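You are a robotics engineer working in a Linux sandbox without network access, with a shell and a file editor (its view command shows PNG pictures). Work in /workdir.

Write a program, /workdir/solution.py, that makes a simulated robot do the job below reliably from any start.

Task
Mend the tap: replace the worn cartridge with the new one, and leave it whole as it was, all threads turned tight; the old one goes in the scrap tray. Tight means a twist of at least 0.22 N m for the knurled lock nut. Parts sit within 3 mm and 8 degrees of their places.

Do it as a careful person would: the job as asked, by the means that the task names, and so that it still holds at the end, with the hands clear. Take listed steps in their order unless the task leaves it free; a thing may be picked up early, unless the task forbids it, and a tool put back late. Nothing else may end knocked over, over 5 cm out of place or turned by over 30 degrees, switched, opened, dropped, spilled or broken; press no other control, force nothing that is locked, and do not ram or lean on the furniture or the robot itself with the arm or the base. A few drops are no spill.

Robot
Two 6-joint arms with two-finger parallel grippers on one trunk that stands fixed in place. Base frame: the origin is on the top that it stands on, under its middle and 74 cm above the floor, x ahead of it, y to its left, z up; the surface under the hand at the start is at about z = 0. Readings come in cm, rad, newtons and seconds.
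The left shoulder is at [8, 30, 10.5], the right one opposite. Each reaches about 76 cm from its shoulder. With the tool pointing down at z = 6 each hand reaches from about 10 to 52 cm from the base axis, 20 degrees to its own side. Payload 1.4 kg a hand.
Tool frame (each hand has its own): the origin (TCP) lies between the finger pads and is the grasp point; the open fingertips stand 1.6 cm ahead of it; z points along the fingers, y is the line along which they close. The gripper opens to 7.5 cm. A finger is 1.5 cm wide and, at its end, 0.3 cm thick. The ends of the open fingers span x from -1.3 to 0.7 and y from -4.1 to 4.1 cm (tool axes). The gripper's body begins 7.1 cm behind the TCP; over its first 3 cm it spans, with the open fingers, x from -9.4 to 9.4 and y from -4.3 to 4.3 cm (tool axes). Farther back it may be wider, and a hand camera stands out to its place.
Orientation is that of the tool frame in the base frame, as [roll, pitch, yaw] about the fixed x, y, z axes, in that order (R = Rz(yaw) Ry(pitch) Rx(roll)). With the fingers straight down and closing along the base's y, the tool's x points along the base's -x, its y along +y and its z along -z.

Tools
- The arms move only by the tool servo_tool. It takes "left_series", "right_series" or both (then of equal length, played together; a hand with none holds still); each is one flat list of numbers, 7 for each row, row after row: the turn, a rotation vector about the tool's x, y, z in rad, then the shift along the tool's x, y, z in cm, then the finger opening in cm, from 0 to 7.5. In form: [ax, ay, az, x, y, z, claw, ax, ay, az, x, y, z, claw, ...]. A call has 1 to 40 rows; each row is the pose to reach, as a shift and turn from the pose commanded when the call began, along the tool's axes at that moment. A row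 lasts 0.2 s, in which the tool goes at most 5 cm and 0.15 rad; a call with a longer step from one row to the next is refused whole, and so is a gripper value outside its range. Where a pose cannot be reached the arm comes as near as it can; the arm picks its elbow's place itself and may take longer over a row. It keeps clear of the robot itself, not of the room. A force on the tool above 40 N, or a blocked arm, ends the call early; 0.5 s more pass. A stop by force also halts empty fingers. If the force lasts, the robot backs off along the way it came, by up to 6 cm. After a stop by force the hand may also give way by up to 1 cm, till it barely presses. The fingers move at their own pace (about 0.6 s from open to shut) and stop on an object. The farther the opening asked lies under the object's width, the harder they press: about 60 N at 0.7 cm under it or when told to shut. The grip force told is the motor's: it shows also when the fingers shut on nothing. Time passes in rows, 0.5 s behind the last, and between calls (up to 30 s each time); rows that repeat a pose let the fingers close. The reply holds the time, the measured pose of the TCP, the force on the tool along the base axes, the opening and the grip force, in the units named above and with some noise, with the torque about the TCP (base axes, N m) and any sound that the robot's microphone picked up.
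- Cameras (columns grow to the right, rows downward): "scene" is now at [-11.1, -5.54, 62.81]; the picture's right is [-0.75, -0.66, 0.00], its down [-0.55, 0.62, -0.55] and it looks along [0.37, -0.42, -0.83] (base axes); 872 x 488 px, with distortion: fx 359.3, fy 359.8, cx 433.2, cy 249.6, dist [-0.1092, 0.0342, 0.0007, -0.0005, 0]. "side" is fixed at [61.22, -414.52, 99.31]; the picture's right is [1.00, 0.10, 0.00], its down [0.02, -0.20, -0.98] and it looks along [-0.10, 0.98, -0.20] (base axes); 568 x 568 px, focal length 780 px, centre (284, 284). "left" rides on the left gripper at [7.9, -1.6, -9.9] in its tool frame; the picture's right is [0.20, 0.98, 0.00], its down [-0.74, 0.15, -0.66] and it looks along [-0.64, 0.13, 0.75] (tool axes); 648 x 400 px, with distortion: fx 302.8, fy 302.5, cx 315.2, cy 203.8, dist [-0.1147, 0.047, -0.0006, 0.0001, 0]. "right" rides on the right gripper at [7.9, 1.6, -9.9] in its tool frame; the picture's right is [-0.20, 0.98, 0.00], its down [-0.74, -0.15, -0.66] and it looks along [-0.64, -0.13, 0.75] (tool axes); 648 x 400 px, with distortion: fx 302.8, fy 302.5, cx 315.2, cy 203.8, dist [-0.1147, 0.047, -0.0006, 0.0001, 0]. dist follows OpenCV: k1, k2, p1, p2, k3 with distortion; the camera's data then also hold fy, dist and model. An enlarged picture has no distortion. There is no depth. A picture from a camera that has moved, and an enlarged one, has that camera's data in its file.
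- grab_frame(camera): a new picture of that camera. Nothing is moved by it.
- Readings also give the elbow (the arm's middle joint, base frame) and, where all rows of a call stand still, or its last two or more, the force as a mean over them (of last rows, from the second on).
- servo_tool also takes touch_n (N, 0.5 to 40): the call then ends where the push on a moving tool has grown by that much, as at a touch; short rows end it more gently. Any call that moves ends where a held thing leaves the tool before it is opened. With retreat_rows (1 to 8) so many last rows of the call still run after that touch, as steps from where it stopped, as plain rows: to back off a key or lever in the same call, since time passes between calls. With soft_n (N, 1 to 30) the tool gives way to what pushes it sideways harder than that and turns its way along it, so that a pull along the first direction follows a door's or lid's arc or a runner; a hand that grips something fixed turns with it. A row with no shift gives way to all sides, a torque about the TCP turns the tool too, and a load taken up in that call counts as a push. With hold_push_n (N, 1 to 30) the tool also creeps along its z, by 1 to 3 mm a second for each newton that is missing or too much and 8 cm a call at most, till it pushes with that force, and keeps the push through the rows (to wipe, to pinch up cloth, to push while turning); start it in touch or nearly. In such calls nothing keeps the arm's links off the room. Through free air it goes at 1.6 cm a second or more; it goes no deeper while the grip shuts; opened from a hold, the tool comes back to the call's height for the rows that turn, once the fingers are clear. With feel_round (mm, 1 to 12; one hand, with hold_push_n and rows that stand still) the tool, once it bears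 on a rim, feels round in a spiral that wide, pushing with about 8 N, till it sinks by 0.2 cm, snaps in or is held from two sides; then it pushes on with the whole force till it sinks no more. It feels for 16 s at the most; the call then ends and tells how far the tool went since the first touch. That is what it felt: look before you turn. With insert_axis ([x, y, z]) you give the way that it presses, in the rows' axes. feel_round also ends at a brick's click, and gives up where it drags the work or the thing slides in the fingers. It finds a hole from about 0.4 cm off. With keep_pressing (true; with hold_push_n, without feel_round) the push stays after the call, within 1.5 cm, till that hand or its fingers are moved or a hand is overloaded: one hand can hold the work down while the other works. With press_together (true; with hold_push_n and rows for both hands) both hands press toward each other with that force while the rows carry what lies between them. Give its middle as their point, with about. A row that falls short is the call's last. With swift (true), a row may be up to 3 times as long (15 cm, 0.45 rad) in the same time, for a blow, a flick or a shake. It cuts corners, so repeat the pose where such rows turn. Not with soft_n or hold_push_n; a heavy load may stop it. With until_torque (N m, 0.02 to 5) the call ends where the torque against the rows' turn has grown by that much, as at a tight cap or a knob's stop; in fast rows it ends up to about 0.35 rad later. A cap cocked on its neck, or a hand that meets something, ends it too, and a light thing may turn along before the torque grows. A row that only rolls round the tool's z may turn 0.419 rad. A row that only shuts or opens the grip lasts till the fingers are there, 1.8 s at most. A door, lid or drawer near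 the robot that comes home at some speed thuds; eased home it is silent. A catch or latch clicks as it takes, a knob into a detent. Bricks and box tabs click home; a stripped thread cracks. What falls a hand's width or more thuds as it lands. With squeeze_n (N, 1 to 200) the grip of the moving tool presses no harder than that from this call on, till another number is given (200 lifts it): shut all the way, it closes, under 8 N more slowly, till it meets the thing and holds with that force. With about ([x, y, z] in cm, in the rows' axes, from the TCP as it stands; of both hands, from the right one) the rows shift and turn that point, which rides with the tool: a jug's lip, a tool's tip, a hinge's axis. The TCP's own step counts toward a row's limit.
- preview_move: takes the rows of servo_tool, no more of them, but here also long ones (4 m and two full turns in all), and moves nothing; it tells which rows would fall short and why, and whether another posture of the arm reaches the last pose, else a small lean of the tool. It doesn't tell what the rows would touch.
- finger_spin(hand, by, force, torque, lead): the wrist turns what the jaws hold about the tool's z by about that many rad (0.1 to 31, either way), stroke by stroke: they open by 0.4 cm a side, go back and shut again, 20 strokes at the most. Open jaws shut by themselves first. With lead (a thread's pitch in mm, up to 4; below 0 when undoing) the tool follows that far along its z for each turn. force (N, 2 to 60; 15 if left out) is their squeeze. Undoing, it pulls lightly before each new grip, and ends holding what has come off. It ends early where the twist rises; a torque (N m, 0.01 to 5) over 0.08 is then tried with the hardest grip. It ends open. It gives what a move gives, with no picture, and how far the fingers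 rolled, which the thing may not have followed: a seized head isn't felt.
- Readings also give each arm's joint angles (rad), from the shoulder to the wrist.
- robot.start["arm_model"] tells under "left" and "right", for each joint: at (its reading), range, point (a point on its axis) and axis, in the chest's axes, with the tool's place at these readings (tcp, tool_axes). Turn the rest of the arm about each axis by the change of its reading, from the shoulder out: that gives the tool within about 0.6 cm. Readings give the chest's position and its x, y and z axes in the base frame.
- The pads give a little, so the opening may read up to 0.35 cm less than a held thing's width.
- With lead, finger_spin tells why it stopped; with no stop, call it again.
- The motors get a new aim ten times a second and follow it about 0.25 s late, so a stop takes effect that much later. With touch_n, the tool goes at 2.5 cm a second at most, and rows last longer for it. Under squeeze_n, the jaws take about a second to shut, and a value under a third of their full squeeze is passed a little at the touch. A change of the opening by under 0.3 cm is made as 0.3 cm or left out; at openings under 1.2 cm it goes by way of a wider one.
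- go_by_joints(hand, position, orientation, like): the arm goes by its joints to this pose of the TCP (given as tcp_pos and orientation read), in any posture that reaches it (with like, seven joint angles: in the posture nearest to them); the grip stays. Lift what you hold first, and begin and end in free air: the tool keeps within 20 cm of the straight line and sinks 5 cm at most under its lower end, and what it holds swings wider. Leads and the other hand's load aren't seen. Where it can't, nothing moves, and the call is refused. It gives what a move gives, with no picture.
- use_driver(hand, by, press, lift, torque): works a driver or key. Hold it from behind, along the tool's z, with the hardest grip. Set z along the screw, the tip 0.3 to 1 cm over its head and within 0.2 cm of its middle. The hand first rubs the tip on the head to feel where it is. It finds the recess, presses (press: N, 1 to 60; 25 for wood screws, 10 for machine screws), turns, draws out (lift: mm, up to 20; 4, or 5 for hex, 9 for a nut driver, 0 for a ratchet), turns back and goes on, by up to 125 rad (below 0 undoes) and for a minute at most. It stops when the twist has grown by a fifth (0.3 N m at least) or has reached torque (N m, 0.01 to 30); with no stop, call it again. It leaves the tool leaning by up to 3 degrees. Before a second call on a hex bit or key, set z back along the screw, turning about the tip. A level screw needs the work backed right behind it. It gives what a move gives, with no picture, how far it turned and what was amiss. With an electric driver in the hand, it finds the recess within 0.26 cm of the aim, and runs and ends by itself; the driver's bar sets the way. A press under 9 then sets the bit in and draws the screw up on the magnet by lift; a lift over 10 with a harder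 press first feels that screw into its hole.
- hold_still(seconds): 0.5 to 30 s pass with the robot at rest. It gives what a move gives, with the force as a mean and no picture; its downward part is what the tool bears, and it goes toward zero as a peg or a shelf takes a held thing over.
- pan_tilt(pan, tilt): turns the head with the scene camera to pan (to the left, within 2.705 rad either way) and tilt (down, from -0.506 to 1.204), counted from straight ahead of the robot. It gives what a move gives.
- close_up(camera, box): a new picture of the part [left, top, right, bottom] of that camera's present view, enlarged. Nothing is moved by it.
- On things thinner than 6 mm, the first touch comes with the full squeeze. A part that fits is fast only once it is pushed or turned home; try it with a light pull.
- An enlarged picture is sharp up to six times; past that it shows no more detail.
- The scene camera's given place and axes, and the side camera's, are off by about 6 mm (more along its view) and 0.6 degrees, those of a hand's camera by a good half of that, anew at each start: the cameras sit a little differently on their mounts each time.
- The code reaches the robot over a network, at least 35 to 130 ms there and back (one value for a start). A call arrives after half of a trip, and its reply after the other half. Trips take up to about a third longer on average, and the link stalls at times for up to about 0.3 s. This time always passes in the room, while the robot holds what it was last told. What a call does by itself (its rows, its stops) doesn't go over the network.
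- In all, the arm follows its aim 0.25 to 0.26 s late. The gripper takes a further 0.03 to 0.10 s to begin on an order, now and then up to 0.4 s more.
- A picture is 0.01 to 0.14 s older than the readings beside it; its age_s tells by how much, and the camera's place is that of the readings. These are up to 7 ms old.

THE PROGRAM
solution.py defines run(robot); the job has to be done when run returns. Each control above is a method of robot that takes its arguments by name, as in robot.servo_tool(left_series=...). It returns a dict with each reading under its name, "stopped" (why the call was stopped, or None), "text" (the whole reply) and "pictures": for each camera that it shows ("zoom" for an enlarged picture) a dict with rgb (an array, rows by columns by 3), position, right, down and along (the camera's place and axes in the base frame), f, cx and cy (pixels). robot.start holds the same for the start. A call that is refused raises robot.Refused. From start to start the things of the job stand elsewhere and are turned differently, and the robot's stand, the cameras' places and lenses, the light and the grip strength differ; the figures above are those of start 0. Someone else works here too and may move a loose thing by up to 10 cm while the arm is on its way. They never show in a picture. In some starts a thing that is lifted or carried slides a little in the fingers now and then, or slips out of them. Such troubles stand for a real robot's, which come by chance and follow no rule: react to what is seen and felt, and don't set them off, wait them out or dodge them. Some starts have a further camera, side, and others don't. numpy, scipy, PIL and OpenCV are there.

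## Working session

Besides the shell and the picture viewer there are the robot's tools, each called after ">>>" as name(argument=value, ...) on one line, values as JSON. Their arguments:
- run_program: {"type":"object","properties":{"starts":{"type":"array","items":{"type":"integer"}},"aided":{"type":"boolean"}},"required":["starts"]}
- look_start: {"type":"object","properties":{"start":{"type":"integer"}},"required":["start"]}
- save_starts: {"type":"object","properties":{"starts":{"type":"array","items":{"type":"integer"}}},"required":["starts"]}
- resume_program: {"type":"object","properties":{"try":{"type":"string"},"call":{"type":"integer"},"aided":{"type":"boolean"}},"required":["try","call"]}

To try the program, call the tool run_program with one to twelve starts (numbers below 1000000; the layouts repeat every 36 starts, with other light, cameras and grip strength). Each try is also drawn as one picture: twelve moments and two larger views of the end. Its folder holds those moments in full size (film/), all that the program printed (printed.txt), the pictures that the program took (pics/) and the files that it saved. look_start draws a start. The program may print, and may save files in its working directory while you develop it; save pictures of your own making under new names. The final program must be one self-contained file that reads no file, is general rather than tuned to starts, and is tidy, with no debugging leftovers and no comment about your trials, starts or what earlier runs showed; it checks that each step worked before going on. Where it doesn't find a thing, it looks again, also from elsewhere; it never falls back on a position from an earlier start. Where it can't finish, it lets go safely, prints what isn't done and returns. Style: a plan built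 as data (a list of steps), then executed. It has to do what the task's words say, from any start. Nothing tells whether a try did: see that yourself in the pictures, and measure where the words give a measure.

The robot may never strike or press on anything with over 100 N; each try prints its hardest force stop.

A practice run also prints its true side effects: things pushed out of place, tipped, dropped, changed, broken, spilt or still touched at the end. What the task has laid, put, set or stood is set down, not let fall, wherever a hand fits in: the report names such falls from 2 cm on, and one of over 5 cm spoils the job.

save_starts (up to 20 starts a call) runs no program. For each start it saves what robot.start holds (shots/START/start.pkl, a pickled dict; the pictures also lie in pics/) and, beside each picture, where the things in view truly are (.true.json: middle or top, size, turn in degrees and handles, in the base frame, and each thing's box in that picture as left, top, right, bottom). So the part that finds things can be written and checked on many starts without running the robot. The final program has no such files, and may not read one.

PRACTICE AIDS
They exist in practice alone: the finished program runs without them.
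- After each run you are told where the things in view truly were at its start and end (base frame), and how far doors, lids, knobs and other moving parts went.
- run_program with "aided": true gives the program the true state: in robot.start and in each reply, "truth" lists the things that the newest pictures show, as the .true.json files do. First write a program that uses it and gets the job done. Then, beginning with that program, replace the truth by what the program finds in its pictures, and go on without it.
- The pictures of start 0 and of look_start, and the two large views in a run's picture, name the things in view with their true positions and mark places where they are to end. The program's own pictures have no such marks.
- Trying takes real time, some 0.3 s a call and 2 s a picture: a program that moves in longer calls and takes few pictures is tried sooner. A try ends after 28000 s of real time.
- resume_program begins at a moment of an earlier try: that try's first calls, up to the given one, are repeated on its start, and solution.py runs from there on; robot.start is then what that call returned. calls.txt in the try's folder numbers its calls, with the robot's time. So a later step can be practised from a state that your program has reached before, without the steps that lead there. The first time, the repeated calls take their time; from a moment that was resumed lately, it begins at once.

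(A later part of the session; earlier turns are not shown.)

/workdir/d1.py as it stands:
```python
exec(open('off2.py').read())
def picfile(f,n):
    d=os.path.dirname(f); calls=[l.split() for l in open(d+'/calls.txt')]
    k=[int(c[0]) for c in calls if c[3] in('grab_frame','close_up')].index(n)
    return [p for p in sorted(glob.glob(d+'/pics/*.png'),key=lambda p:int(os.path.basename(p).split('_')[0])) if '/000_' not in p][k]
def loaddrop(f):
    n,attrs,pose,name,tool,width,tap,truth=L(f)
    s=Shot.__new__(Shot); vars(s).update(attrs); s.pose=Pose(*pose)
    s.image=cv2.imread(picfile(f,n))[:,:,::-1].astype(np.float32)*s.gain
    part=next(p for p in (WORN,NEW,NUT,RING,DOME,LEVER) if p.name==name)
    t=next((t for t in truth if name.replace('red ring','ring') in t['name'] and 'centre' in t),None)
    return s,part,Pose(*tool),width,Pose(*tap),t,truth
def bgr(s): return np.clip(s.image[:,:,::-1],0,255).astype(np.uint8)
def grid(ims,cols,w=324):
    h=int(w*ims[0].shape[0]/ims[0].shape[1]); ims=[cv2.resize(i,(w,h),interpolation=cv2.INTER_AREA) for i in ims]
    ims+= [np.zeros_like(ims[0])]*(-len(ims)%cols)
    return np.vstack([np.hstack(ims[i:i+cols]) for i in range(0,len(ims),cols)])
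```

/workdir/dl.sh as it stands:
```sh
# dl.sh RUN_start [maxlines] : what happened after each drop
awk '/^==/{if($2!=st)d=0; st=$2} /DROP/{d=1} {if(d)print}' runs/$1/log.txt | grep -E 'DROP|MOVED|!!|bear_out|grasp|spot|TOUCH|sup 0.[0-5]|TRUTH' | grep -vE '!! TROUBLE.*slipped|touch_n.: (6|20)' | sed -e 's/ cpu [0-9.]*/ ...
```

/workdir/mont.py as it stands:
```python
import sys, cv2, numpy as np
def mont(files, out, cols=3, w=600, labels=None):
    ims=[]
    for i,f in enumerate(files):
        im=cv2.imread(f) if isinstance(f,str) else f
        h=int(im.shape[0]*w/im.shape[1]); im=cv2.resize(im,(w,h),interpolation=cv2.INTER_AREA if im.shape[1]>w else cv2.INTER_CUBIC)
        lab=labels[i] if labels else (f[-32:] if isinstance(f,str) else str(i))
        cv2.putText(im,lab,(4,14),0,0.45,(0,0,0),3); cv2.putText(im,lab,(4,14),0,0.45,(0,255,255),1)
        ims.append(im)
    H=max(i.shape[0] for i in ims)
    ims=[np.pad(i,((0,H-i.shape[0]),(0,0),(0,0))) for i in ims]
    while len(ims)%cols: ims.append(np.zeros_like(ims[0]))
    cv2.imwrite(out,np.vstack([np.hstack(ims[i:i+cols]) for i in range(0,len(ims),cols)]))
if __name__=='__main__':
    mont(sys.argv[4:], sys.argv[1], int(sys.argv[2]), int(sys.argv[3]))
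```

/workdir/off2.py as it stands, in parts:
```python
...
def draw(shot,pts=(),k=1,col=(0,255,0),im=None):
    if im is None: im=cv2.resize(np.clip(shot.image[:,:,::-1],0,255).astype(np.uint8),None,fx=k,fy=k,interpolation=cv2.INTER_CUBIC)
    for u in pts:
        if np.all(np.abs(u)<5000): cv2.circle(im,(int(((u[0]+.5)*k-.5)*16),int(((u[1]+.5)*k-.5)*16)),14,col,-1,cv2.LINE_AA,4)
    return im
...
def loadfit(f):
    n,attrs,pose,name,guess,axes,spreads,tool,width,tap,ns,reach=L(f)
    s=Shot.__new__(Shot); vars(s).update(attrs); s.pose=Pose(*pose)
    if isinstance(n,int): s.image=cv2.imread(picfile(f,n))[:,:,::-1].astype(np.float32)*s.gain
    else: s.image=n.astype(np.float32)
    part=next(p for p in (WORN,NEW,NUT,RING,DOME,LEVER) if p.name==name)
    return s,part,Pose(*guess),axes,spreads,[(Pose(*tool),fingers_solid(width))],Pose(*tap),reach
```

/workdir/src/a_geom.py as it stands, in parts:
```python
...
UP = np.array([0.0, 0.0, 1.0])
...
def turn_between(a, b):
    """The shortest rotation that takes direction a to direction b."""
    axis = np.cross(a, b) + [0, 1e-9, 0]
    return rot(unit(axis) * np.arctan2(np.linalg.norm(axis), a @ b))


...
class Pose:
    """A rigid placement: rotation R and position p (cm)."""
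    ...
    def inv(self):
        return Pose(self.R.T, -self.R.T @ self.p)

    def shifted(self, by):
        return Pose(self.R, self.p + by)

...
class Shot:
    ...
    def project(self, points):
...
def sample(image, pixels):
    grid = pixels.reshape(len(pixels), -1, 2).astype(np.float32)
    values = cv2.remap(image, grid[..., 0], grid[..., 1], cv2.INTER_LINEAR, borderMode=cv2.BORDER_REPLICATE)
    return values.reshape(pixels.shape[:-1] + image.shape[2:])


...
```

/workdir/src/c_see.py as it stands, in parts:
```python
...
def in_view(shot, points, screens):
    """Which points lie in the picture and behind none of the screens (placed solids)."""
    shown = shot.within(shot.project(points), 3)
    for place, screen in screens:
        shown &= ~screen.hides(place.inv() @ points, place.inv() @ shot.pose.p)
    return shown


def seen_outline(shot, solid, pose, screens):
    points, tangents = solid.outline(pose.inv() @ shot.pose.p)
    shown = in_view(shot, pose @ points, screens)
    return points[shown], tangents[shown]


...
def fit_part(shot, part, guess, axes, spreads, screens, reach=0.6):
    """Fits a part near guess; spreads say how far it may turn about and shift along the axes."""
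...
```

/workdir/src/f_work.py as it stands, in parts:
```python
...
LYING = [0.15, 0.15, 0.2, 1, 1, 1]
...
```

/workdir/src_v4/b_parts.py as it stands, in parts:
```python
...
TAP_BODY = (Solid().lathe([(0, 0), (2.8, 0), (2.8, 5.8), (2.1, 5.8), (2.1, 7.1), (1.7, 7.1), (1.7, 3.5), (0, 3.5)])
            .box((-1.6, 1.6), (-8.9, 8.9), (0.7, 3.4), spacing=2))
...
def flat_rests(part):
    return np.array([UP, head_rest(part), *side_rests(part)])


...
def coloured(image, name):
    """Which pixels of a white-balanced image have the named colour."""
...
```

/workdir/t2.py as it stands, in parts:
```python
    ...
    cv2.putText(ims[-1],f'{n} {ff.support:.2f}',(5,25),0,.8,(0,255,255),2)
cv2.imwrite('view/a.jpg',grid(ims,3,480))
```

```bash
cd /workdir && f=runs/034_start89/log.txt; sed -n 125,1168p $f | grep -E 'MOVED|!!|bear_out True|grasp|spot|TOUCH|fit#|laid' | sed -e 's/ cpu [0-9.]*//' -e 's/  */ /g' -e 's/| tool.*//' -e 's/; the commanded.*//' -e 's/tilt \[[^]]*\] //' -e 's/ Tz.*touch_n.: / t/' | awk '/fit#/{split($1,a,"#"); if(a[2]==l)next; l=a[2]} {print}' | cut -c1-130 | head -120
```

```text
 bear_out True [21.54 -3.58 1.47] [ 2.1 18.86 1.29] yaw 128.6 tilt 89.0 TRUE [22.2, -3.9, 1.7] yaw -118.0 tilt 90
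 grasp lever at [23.99 -0.72 1.93] swivel -1.53 lean [ 14. -45.] grip angle 44
 fit#136 lever sup 0.52 tap [ 1.25 18.63 1.76] yaw 107.4 tilt 89.3 
 fit#137 lever sup 0.49 tap [ 2.2 17.69 1.39] yaw 45.6 tilt 77.0 
 bear_out True [21.36 -3.96 2.54] [ 1.89 18.47 2.02] yaw 158.1 tilt 91.0 TRUE [22.2, -3.9, 1.7] yaw -118.0 tilt 90
 grasp lever at [24.25 -1.5 2.93] swivel -1.51 lean [ 3. -3.] grip angle 88
 fit#238 lever sup 0.48 tap [ 1.92 18.53 1.89] yaw 50.6 tilt 89.2 
 fit#239 lever sup 0.44 tap [ 1.91 18.45 1.89] yaw 154.9 tilt 90.0 
 bear_out True [21.61 -3.62 1.17] [ 2.17 18.81 1.21] yaw 12.4 tilt 89.0 TRUE [22.2, -3.9, 1.7] yaw -118.0 tilt 90
 grasp lever at [24.05 -0.8 1.86] swivel -1.53 lean [ 10. -45.] grip angle 44
 fit#320 lever sup 0.52 tap [ 1.16 18.65 1.7 ] yaw 32.8 tilt 77.2 
 fit#321 lever sup 0.59 tap [ 2.37 17.57 1.33] yaw 33.1 tilt 78.4 
 bear_out True [21.21 -4.17 2.52] [ 1.81 18.2 2.58] yaw -124.9 tilt 92.5 TRUE [22.2, -3.9, 1.7] yaw -118.0 tilt 90
 grasp lever at [23.48 -1.2 3.37] swivel -1.57 lean [ 11. -48.] grip angle 44
 fit#337 lever sup 0.77 tap [ 2.44 18.24 1.8 ] yaw 8.7 tilt 84.1 
 fit#338 lever sup 0.55 tap [ 0.81 18.95 1.95] yaw 1.9 tilt 89.0 
 bear_out True [21.48 -3.65 1.48] [ 2.03 18.78 1.25] yaw 133.4 tilt 88.9 TRUE [22.2, -3.9, 1.7] yaw -118.0 tilt 90
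 grasp lever at [24.66 -1.42 2.13] swivel -1.51 lean [-3. 19.] grip angle 108
 fit#432 lever sup 0.46 tap [ 2.19 18.86 1.46] yaw -138.6 tilt 94.3 
 fit#433 lever sup 0.51 tap [ 2.17 18.77 1.09] yaw -157.6 tilt 92.5 
!! TROUBLE the lever can't be picked up
 bear_out True [21.56 -3.53 1.45] [ 2.12 18.91 1.26] yaw 132.8 tilt 89.1 TRUE [22.2, -3.9, 1.7] yaw -118.0 tilt 90
 grasp lever at [24.14 -0.98 2.1 ] swivel -1.53 lean [ -3. -25.] grip angle 64
 fit#508 lever sup 0.60 tap [ 1.82 18.72 2.25] yaw -0.6 tilt 89.2 
 fit#509 lever sup 0.33 tap [ 2.2 18.02 0.28] yaw 81.8 tilt 85.2 
 bear_out True [21.65 -3.47 1.04] [ 2.12 19.09 1.07] yaw 27.9 tilt 87.4 TRUE [22.2, -3.9, 1.7] yaw -118.0 tilt 90
 grasp lever at [24.36 -0.27 2.13] swivel 1.67 lean [-28. 19.] grip angle 68
 fit#578 lever sup 0.71 tap [ 1.55 18.36 1.4 ] yaw -78.3 tilt 90.6 
 grasp lever at [24.18 -1.8 2.28] swivel 1.64 lean [ 0. -17.] grip angle 108
 fit#581 lever sup 0.86 tap [ 1.59 18.57 2. ] yaw -32.3 tilt 90.5 
 grasp lever at [23.77 -0.83 3.05] swivel 1.61 lean [-23. 22.] grip angle 68
 fit#584 lever sup 0.65 tap [ 1.48 18.08 1.1 ] yaw 167.9 tilt 90.5 
 grasp lever at [24.13 -2.07 1.98] swivel 1.64 lean [ -2. -18.] grip angle 108
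 fit#590 lever sup 0.31 tap [ 2.34 18.24 1.86] yaw 55.8 tilt 88.2 
 bear_out True [21.25 -3.56 1.15] [ 1.71 19.03 1.12] yaw 45.2 tilt 87.8 TRUE [22.2, -3.9, 1.7] yaw -118.0 tilt 90
 grasp lever at [23.94 -0.32 2.16] swivel 1.66 lean [-29. 19.] grip angle 68
 fit#671 lever sup 0.75 tap [ 1.61 18.3 1.62] yaw -169.3 tilt 90.4 
 grasp lever at [24.51 -2.08 2.3 ] swivel 1.65 lean [ 5. -42.] grip angle 132
 fit#674 lever sup 0.81 tap [ 1.43 18.42 2.12] yaw -33.2 tilt 90.5 
 fit#675 lever sup 0.30 tap [ 1.84 18.47 3.82] yaw -153.6 tilt 92.3 
 bear_out True [ 22.34 -15.29 5.11] [-3.5 6.86 6.98] yaw 164.3 tilt 64.4 TRUE [22.2, -3.9, 1.7] yaw -118.0 tilt 90
 grasp lever at [ 21.04 -13.44 8.27] swivel -0.84 lean [-3. 36.] grip angle 28
 fit#723 lever sup 0.48 tap [-2.7 6.81 7.8 ] yaw 162.1 tilt 62.3 
 fit#724 lever sup 0.50 tap [-2.71 6.75 7.96] yaw 163.4 tilt 63.6 
 fit#727 lever sup 0.12 tap [0.05 0.03 9.5 ] yaw -0.5 tilt 0.6 
 bear_out True [24.47 2.6 1.76] [ 1.77 18.85 1.51] yaw 148.2 tilt 90.3 TRUE [22.2, -3.9, 1.7] yaw -118.0 tilt 90
 grasp lever at [23.48 -1.04 2.12] swivel -1.53 lean [-15. -46.] grip angle 44
 fit#817 lever sup 0.32 tap [ 2.68 18.53 1.99] yaw 171.5 tilt 88.7 
 fit#818 lever sup 0.37 tap [ 2.36 18.53 2.31] yaw 130.5 tilt 91.4 
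!! TROUBLE the lever can't be picked up
 bear_out True [21.54 -4.05 1.41] [ 2.1 18.34 1.9 ] yaw -27.5 tilt 89.8 TRUE [22.2, -3.9, 1.7] yaw -118.0 tilt 90
 grasp lever at [24.29 -1.09 2.98] swivel 1.61 lean [-22. 22.] grip angle 68
 fit#862 lever sup 0.64 tap [ 1.59 18.03 1.09] yaw 178.3 tilt 90.7 
 grasp lever at [23.78 -2.3 1.94] swivel -1.51 lean [-23. -3.] grip angle 88
 fit#866 lever sup 0.59 tap [ 2.48 18.66 0.91] yaw -13.3 tilt 88.2 
 fit#867 lever sup 0.28 tap [ 1.55 17.17 1.45] yaw 117.9 tilt 88.0 
 bear_out True [21.49 -3.84 2.08] [ 2.01 18.63 1.74] yaw 146.7 tilt 89.5 TRUE [22.2, -3.9, 1.7] yaw -118.0 tilt 90
 grasp lever at [25.01 -1.47 2.43] swivel 1.66 lean [-17. -38.] grip angle 128
 fit#891 lever sup 0.69 tap [ 1.39 18.4 2.22] yaw 156.9 tilt 90.6 
 fit#892 lever sup 0.28 tap [ 2.23 18.51 1.15] yaw 115.9 tilt 86.3 
 bear_out True [21.4 -3.92 2.52] [ 1.94 18.48 2. ] yaw 158.3 tilt 91.1 TRUE [22.2, -3.9, 1.7] yaw -118.0 tilt 90
 grasp lever at [24.58 -1.32 3.2 ] swivel 1.62 lean [-15. -5.] grip angle 96
 fit#986 lever sup 0.80 tap [ 1.57 18.38 2.06] yaw 155.8 tilt 90.6 
 grasp lever at [24.13 -1.2 3.21] swivel 1.63 lean [-22. 3.] grip angle 88
 fit#991 lever sup 0.82 tap [ 1.67 18.34 2.16] yaw 156.6 tilt 90.7 
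 fit#997 lever sup 0.78 tap [ 1.82 18.82 3.21] yaw 157.6 tilt 90.9 
 spot lever at [ 35.5 -17. 0. ] r 32 swivel -1.80 lean [-20. -3.] part tilt 85 room 3.3
!! TROUBLE the lever slipped out of the fingers
 bear_out True [29.4 -2.1 1.55] [ 6.9 22.08 2.01] yaw 26.4 tilt 89.8 TRUE [30.3, -2.3, 1.7] yaw -65.0 tilt 90
 grasp lever at [28.64 1.45 2.65] swivel -0.53 lean [ 4. -46.] grip angle 44
 fit#1026 lever sup 0.75 tap [ 7.15 22.49 2. ] yaw 52.6 tilt 85.3 
 fit#1027 lever sup 0.60 tap [ 7.7 22.47 1.53] yaw 66.8 tilt 80.8 
 bear_out True [29.24 -2.12 2.03] [ 6.85 22.08 1.95] yaw -134.8 tilt 90.8 TRUE [30.3, -2.3, 1.7] yaw -65.0 tilt 90
 grasp lever at [29.19 1.61 2.86] swivel -0.56 lean [-4. -3.] grip angle 88
 fit#1041 lever sup 0.76 tap [ 6.83 22.05 2.12] yaw 25.5 tilt 89.8 
 grasp lever at [28.57 1.43 2.76] swivel -0.54 lean [ 4. -46.] grip angle 44
 fit#1044 lever sup 0.80 tap [ 7.31 22.51 1.88] yaw 57.2 tilt 84.3 
 fit#1045 lever sup 0.72 tap [ 7.57 22.51 1.65] yaw 65.7 tilt 82.2 
 bear_out True [29.25 -2.09 1.94] [ 6.86 22.11 1.9 ] yaw -120.1 tilt 90.9 TRUE [30.3, -2.3, 1.7] yaw -65.0 tilt 90
 grasp lever at [29.2 1.63 2.81] swivel -0.55 lean [-5. -3.] grip angle 88
 fit#1059 lever sup 0.78 tap [ 6.85 22.08 2.11] yaw 24.8 tilt 89.9 
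 grasp lever at [28.55 1.36 3.02] swivel -0.54 lean [-1. 6.] grip angle 96
 fit#1064 lever sup 0.85 tap [ 6.58 22.1 2.25] yaw 26.7 tilt 89.7 
 fit#1070 lever sup 0.75 tap [ 6.85 22.45 3.62] yaw 22.9 tilt 90.2 
 spot lever at [ 35.5 -17. 0. ] r 32 swivel 1.20 lean [13. 12.] part tilt 85 room 3.4
 fit#1074 lever sup 0.82 tap [12.39 4.77 10.31] yaw -123.4 tilt 85.8 
1076 t1039 n21 [12.13 3.74 3.1 ] yaw1.63 F [-0.4 -0.5 1.2] t6} row 16 : TOUCH
1077 t1041 n10 [12.13 3.74 3.11] yaw1.63 F [-2.3 0.5 1.3] t6} row 4 : TOUCH
 MOVED#1078 tap lever [39.6, -17.2, 2.6] -> [40.4, -17.2, 1.7] 4.0 90
 fit#1081 lever sup 0.83 tap [13.14 4.92 2.09] yaw 88.8 tilt 90.8 
 laid {'lever': 'TRUE [40.4, -17.2, 1.7] yaw 4.0 tilt 90'}
 grasp lever at [ 36.04 -16.39 2.71] swivel 1.20 lean [ 3. -47.] grip angle 44
 fit#1084 lever sup 0.82 tap [12.93 4.81 1.9 ] yaw 99.5 tilt 89.2 
 grasp lever at [ 35.82 -16.49 2.55] swivel 1.20 lean [ 4. -45.] grip angle 44
 fit#1089 lever sup 0.71 tap [12.84 5.42 1.55] yaw 133.7 tilt 83.1 
 bear_out True [ 39.56 -17.07 2.96] [13.15 4.78 2.15] yaw -124.3 tilt 82.9 TRUE [40.4, -17.2, 1.7] yaw 4.0 tilt 90
 grasp lever at [ 35.97 -15.84 3.13] swivel 1.16 lean [3. 1.] grip angle 84
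 fit#1108 lever sup 0.46 tap [13.14 4.79 1.92] yaw -80.1 tilt 90.2 
 fit#1109 lever sup 0.44 tap [13.17 4.8 1.88] yaw -83.8 tilt 89.9 
 bear_out True [ 39.49 -17.49 2.02] [13.11 4.57 1.9 ] yaw -62.9 tilt 91.4 TRUE [40.4, -17.2, 1.7] yaw 4.0 tilt 90
 grasp lever at [ 35.55 -16.92 2.7 ] swivel 1.13 lean [ 25. -43.] grip angle 48
 fit#1153 lever sup 0.38 tap [14.16 4.96 1.23] yaw -76.1 tilt 91.0 
 fit#1154 lever sup 0.34 tap [13.66 4.25 1.06] yaw 8.1 tilt 95.1 
 bear_out True [ 39.95 -17.37 0.92] [13.46 4.46 1.17] yaw 90.3 tilt 90.3 TRUE [40.4, -17.2, 1.7] yaw 4.0 tilt 90
 grasp lever at [ 35.87 -16.69 2.21] swivel -1.94 lean [-26. 22.] grip angle 68
 fit#1212 lever sup 0.83 tap [13.33 4.54 1.54] yaw 83.5 tilt 90.4 
 grasp lever at [ 35.71 -16.61 2.56] swivel -1.95 lean [-27. 22.] grip angle 68
 fit#1217 lever sup 0.86 tap [13.23 4.68 1.84] yaw 86.5 tilt 90.6 
1219 t1174 n2 [12.51 3.56 3.18] yaw-1.50 F [ 2.9 -0.9 2.8] t8} row 2 : TOUCH
 grasp lever at [ 36.16 -15.67 2.71] swivel -1.96 lean [ 4. -17.] grip angle 108
 fit#1223 lever sup 0.89 tap [13.12 4.38 2.13] yaw 93.8 tilt 90.0 
 grasp lever at [ 36. -16.03 3.02] swivel -1.95 lean [ 0. -14.] grip angle 104
 fit#1228 lever sup 0.86 tap [13.2 4.41 2.1 ] yaw 90.5 tilt 90.3 
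 fit#1234 lever sup 0.88 tap [13.47 4.53 3.2 ] yaw 83.4 tilt 91.0 
 spot lever at [ 35.5 -17. 0. ] r 32 swivel -1.80 lean [-13. -20.] part tilt 85 room 3.5
 fit#1238 lever sup 0.84 tap [12.13 4.66 10.5 ] yaw -111.2 tilt 86.1 
1240 t1200 n21 [11.98 4.51 3.17] yaw-1.38 F [-1.5 0.1 1.7] t6} row 15 : TOUCH
1241 t1201 n10 [11.95 4.59 3.13] yaw-1.37 F [-3.5 -3.9 0. ] t6} row 4 : TOUCH
 MOVED#1242 tap lever [39.4, -16.6, 2.6] -> [40.2, -16.4, 1.7] 11.0 90
 fit#1245 lever sup 0.74 tap [12.96 4.92 2.2 ] yaw -74.2 tilt 90.9 
```

```bash
cd /workdir && grep -n "def loadfit" -A12 off2.py && cat > t1.py <<'E'
exec(open('d1.py').read())
FLAT=[0.02,0.02,0.3,2,2,0.15]
def laid_flat(part,pose,eye):
    ups,middle=flat_rests(part),pose@part.middle
    pose=Pose(turn_between(pose.R@ups[np.argmax(ups@pose.R[2])],UP),middle)@pose.shifted(-middle)
    way=middle-eye
    return pose.shifted(-way*(pose@part.corners)[:,2].min()/way[2])
d='runs/034_start89'; ims=[]
for f in sorted(glob.glob(d+'/fit_*.pkl'),key=lambda p:int(p.split('_')[-1][:-4])):
    n=int(f.split('_')[-1][:-4])
    if n<55 or n>1250: continue
    z,part,guess,axes,spreads,screens,tap,reach=loadfit(f)
    if spreads!=LYING: continue
    screens=screens+[(tap,TAP_BODY)]
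    a=fit_part(z,part,guess,axes,spreads,screens,reach)
    b=fit_part(z,part,laid_flat(part,guess,z.pose.p),axes,FLAT,screens,reach)
    def w(p): q=tap.inv()@p; return f"{(q@part.pinch).round(2)} {np.degrees(np.arctan2(q.R[1,0],q.R[0,0])):.0f} up{q.R[2,1]:.0f}"
    pts=b.pose@part.filling; sh=in_view(z,pts,screens); col=np.mean(coloured(sample(z.image,z.project(pts)),'chrome')[sh])
    print(n,reach,f"free {a.support:.2f} {w(a.pose)}  flat {b.support:.2f} {w(b.pose)} chrome {col:.2f}")
    if b.support<0.62: 
        ims.append(draw(z,z.project(b.pose@seen_outline(z,part.solid,b.pose,screens)[0]))); cv2.putText(ims[-1],f'{n} {b.support:.2f}',(5,25),0,.8,(0,255,255),2)
cv2.imwrite('view/a.jpg',grid(ims[:20],4,400))
E
python3 t1.py
```

```text
31:def loadfit(f):
32-    n,attrs,pose,name,guess,axes,spreads,tool,width,tap,ns,reach=L(f)
33-    s=Shot.__new__(Shot); vars(s).update(attrs); s.pose=Pose(*pose)
34-    if isinstance(n,int): s.image=cv2.imread(picfile(f,n))[:,:,::-1].astype(np.float32)*s.gain
35-    else: s.image=n.astype(np.float32)
36-    part=next(p for p in (WORN,NEW,NUT,RING,DOME,LEVER) if p.name==name)
37-    return s,part,Pose(*guess),axes,spreads,[(Pose(*tool),fingers_solid(width))],Pose(*tap),reach
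60 0.7 free 0.73 [ 0.67 19.06  2.37] 61 up-1  flat 0.65 [ 0.58 19.18  2.32] 59 up-1 chrome 0.11
61 2.0 free 0.70 [ 0.67 19.06  2.36] 61 up-1  flat 0.62 [ 0.6  19.15  2.33] 59 up-1 chrome 0.11
136 0.7 free 0.52 [ 0.1  19.19  1.78] 64 up-1  flat 0.41 [-0.89 20.02  2.07] 57 up-1 chrome 0.09
137 2.0 free 0.49 [ 1.16 18.38  1.68] 56 up-1  flat 0.45 [-1.04 19.85  2.12] 61 up-1 chrome 0.06
238 0.7 free 0.48 [ 0.75 19.05  1.91] 66 up-1  flat 0.53 [ 0.75 19.02  1.93] 63 up-1 chrome 0.48
239 2.0 free 0.44 [ 0.74 18.98  1.89] 66 up-1  flat 0.39 [ 0.66 18.99  2.08] 65 up-1 chrome 0.46
320 0.7 free 0.52 [ 0.11 19.32  1.98] 56 up-1  flat 0.34 [-1.43 20.43  2.1 ] 60 up-1 chrome 0.14
321 2.0 free 0.59 [ 1.34 18.27  1.59] 55 up-1  flat 0.42 [-1.18 20.03  2.09] 63 up-1 chrome 0.09
337 0.7 free 0.77 [ 1.29 18.77  1.93] 64 up-1  flat 0.50 [ 0.96 19.04  2.27] 58 up-1 chrome 0.23
338 2.0 free 0.55 [-0.32 19.56  1.97] 62 up-1  flat 0.48 [ 1.03 19.01  2.24] 59 up-1 chrome 0.22
432 0.7 free 0.46 [ 1.07 19.48  1.36] 61 up-1  flat 0.73 [ 0.56 18.98  2.02] 62 up-1 chrome 0.76
433 2.0 free 0.51 [ 1.05 19.39  1.03] 61 up-1  flat 0.43 [ 0.1  17.86  2.09] 62 up-1 chrome 0.78
508 0.7 free 0.60 [ 0.67 19.28  2.27] 64 up-1  flat 0.32 [-0.61 19.95  2.09] 63 up-1 chrome 0.11
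509 2.0 free 0.33 [ 1.1  18.66  0.38] 60 up-1  flat 0.60 [ 0.69 19.24  2.24] 62 up-1 chrome 0.26
578 0.7 free 0.71 [ 0.42 18.96  1.39] 62 up-1  flat 0.33 [ 1.14 19.71  2.02] 63 up-1 chrome 0.67
581 0.7 free 0.86 [ 0.46 19.17  1.99] 62 up-1  flat 0.30 [ 1.65 18.54  2.08] 64 up-1 chrome 0.17
584 0.7 free 0.65 [ 0.35 18.67  1.09] 62 up-1  flat 0.79 [ 0.6 19.   2. ] 62 up-1 chrome 0.78
590 0.7 free 0.31 [ 1.19 18.82  1.9 ] 63 up-1  flat 0.28 [ 1.85 18.42  2.04] 63 up-1 chrome 0.37
671 0.7 free 0.75 [ 0.48 18.9   1.61] 62 up-1  flat 0.55 [ 0.6  19.05  1.93] 62 up-1 chrome 0.76
674 0.7 free 0.81 [ 0.3  19.02  2.11] 62 up-1  flat 0.34 [ 2.23 18.14  1.98] 66 up-1 chrome 0.24
675 2.0 free 0.30 [ 0.64 18.92  3.77] 70 up-1  flat 0.73 [ 0.3  19.01  2.12] 62 up-1 chrome 0.15
723 0.7 free 0.48 [-1.57  6.76  8.4 ] 126 up0  flat 0.13 [-2.44  7.04  1.28] 147 up0 chrome 0.02
724 2.0 free 0.50 [-1.56  6.72  8.53] 125 up0  flat 0.26 [-2.23  7.65  1.27] 146 up0 chrome 0.00
817 0.7 free 0.32 [ 1.52 19.08  2.02] -116 up1  flat 0.36 [-1.32 20.54  2.15] -122 up1 chrome 0.14
818 2.0 free 0.37 [ 1.25 19.17  2.28] -120 up1  flat 0.34 [ 1.2  19.09  2.15] -116 up1 chrome 0.20
862 0.7 free 0.64 [ 0.46 18.63  1.08] 62 up-1  flat 0.73 [ 0.72 18.92  2.03] 62 up-1 chrome 0.78
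866 0.7 free 0.59 [ 1.36 19.28  0.95] 61 up-1  flat 0.46 [ 0.73 19.11  2.09] 65 up-1 chrome 0.55
867 2.0 free 0.28 [ 0.42 17.76  1.49] 62 up-1  flat 0.33 [ 0.91 19.47  2.07] 65 up-1 chrome 0.52
891 0.7 free 0.69 [ 0.26 19.    2.2 ] 62 up-1  flat 0.27 [ 2.01 18.29  2.04] 65 up-1 chrome 0.22
892 2.0 free 0.28 [ 1.09 19.1   1.23] 63 up-1  flat 0.69 [ 0.24 19.02  2.2 ] 62 up-1 chrome 0.14
986 0.7 free 0.80 [ 0.44 18.98  2.05] 62 up-1  flat 0.80 [ 0.44 18.98  2.06] 62 up-1 chrome 0.47
991 0.7 free 0.82 [ 0.53 18.93  2.15] 62 up-1  flat 0.81 [ 0.53 18.93  2.15] 62 up-1 chrome 0.47
1026 0.7 free 0.75 [ 6.01 21.91  2.1 ] 116 up-1  flat 0.44 [ 4.16 21.04  2.08] 114 up-1 chrome 0.12
1027 2.0 free 0.60 [ 6.55 21.96  1.73] 113 up-1  flat 0.40 [ 4.28 21.1   2.01] 113 up-1 chrome 0.15
1041 0.7 free 0.76 [ 5.66 21.53  2.12] 114 up-1  flat 0.44 [ 5.6  21.55  2.18] 113 up-1 chrome 0.60
1044 0.7 free 0.80 [ 6.18 21.93  2.01] 116 up-1  flat 0.43 [ 4.04 20.98  2.11] 113 up-1 chrome 0.14
1045 2.0 free 0.72 [ 6.43 21.95  1.83] 115 up-1  flat 0.38 [ 4.04 20.86  2.07] 115 up-1 chrome 0.14
1059 0.7 free 0.78 [ 5.68 21.56  2.11] 114 up-1  flat 0.61 [ 5.65 21.57  2.17] 115 up-1 chrome 0.60
1064 0.7 free 0.85 [ 5.41 21.56  2.26] 115 up-1  flat 0.63 [ 5.42 21.57  2.25] 115 up-1 chrome 0.68
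1081 0.7 free 0.83 [13.23  3.65  2.07] -176 up-1  flat 0.37 [12.11  3.55  2.04] -178 up-1 chrome 0.41
1084 0.7 free 0.82 [13.02  3.53  1.92] -176 up-1  flat 0.39 [13.26  0.97  1.96] -175 up-1 chrome 0.08
1089 0.7 free 0.71 [12.98  4.15  1.71] -175 up-1  flat 0.39 [12.27 -1.77  2.05] -175 up-1 chrome 0.11
1108 0.7 free 0.46 [13.3   3.52  1.92] -173 up-1  flat 0.36 [13.39  3.48  2.06] -175 up-1 chrome 0.69
1109 2.0 free 0.44 [13.32  3.53  1.88] -173 up-1  flat 0.40 [13.35  3.47  2.1 ] -174 up-1 chrome 0.66
1153 0.7 free 0.38 [14.08  3.68  1.21] 176 up-1  flat 0.52 [13.2   3.31  2.06] 178 up-1 chrome 0.25
1154 2.0 free 0.34 [13.83  2.99  0.95] -172 up-1  flat 0.46 [13.3   3.33  2.06] -172 up-1 chrome 0.26
1212 0.7 free 0.83 [13.41  3.26  1.53] -176 up-1  flat 0.54 [13.28  3.41  2.1 ] -176 up-1 chrome 0.78
1217 0.7 free 0.86 [13.32  3.41  1.83] -176 up-1  flat 0.81 [13.24  3.44  2.05] -176 up-1 chrome 0.83
1223 0.7 free 0.89 [13.21  3.11  2.13] -176 up-1  flat 0.27 [13.1   4.42  2.13] -174 up-1 chrome 0.21
1228 0.7 free 0.86 [13.28  3.13  2.09] -176 up-1  flat 0.81 [13.28  3.14  2.09] -176 up-1 chrome 0.37
1245 0.7 free 0.74 [13.21  3.66  2.18] -169 up-1  flat 0.73 [13.2   3.66  2.18] -169 up-1 chrome 0.33
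1249 0.7 free 0.47 [12.98  3.8   1.97] -164 up-1  flat 0.48 [12.97  3.77  1.98] -165 up-1 chrome 0.18
1250 2.0 free 0.38 [13.13  4.61  1.27] -168 up-1  flat 0.50 [12.9   3.77  1.95] -167 up-1 chrome 0.21
```

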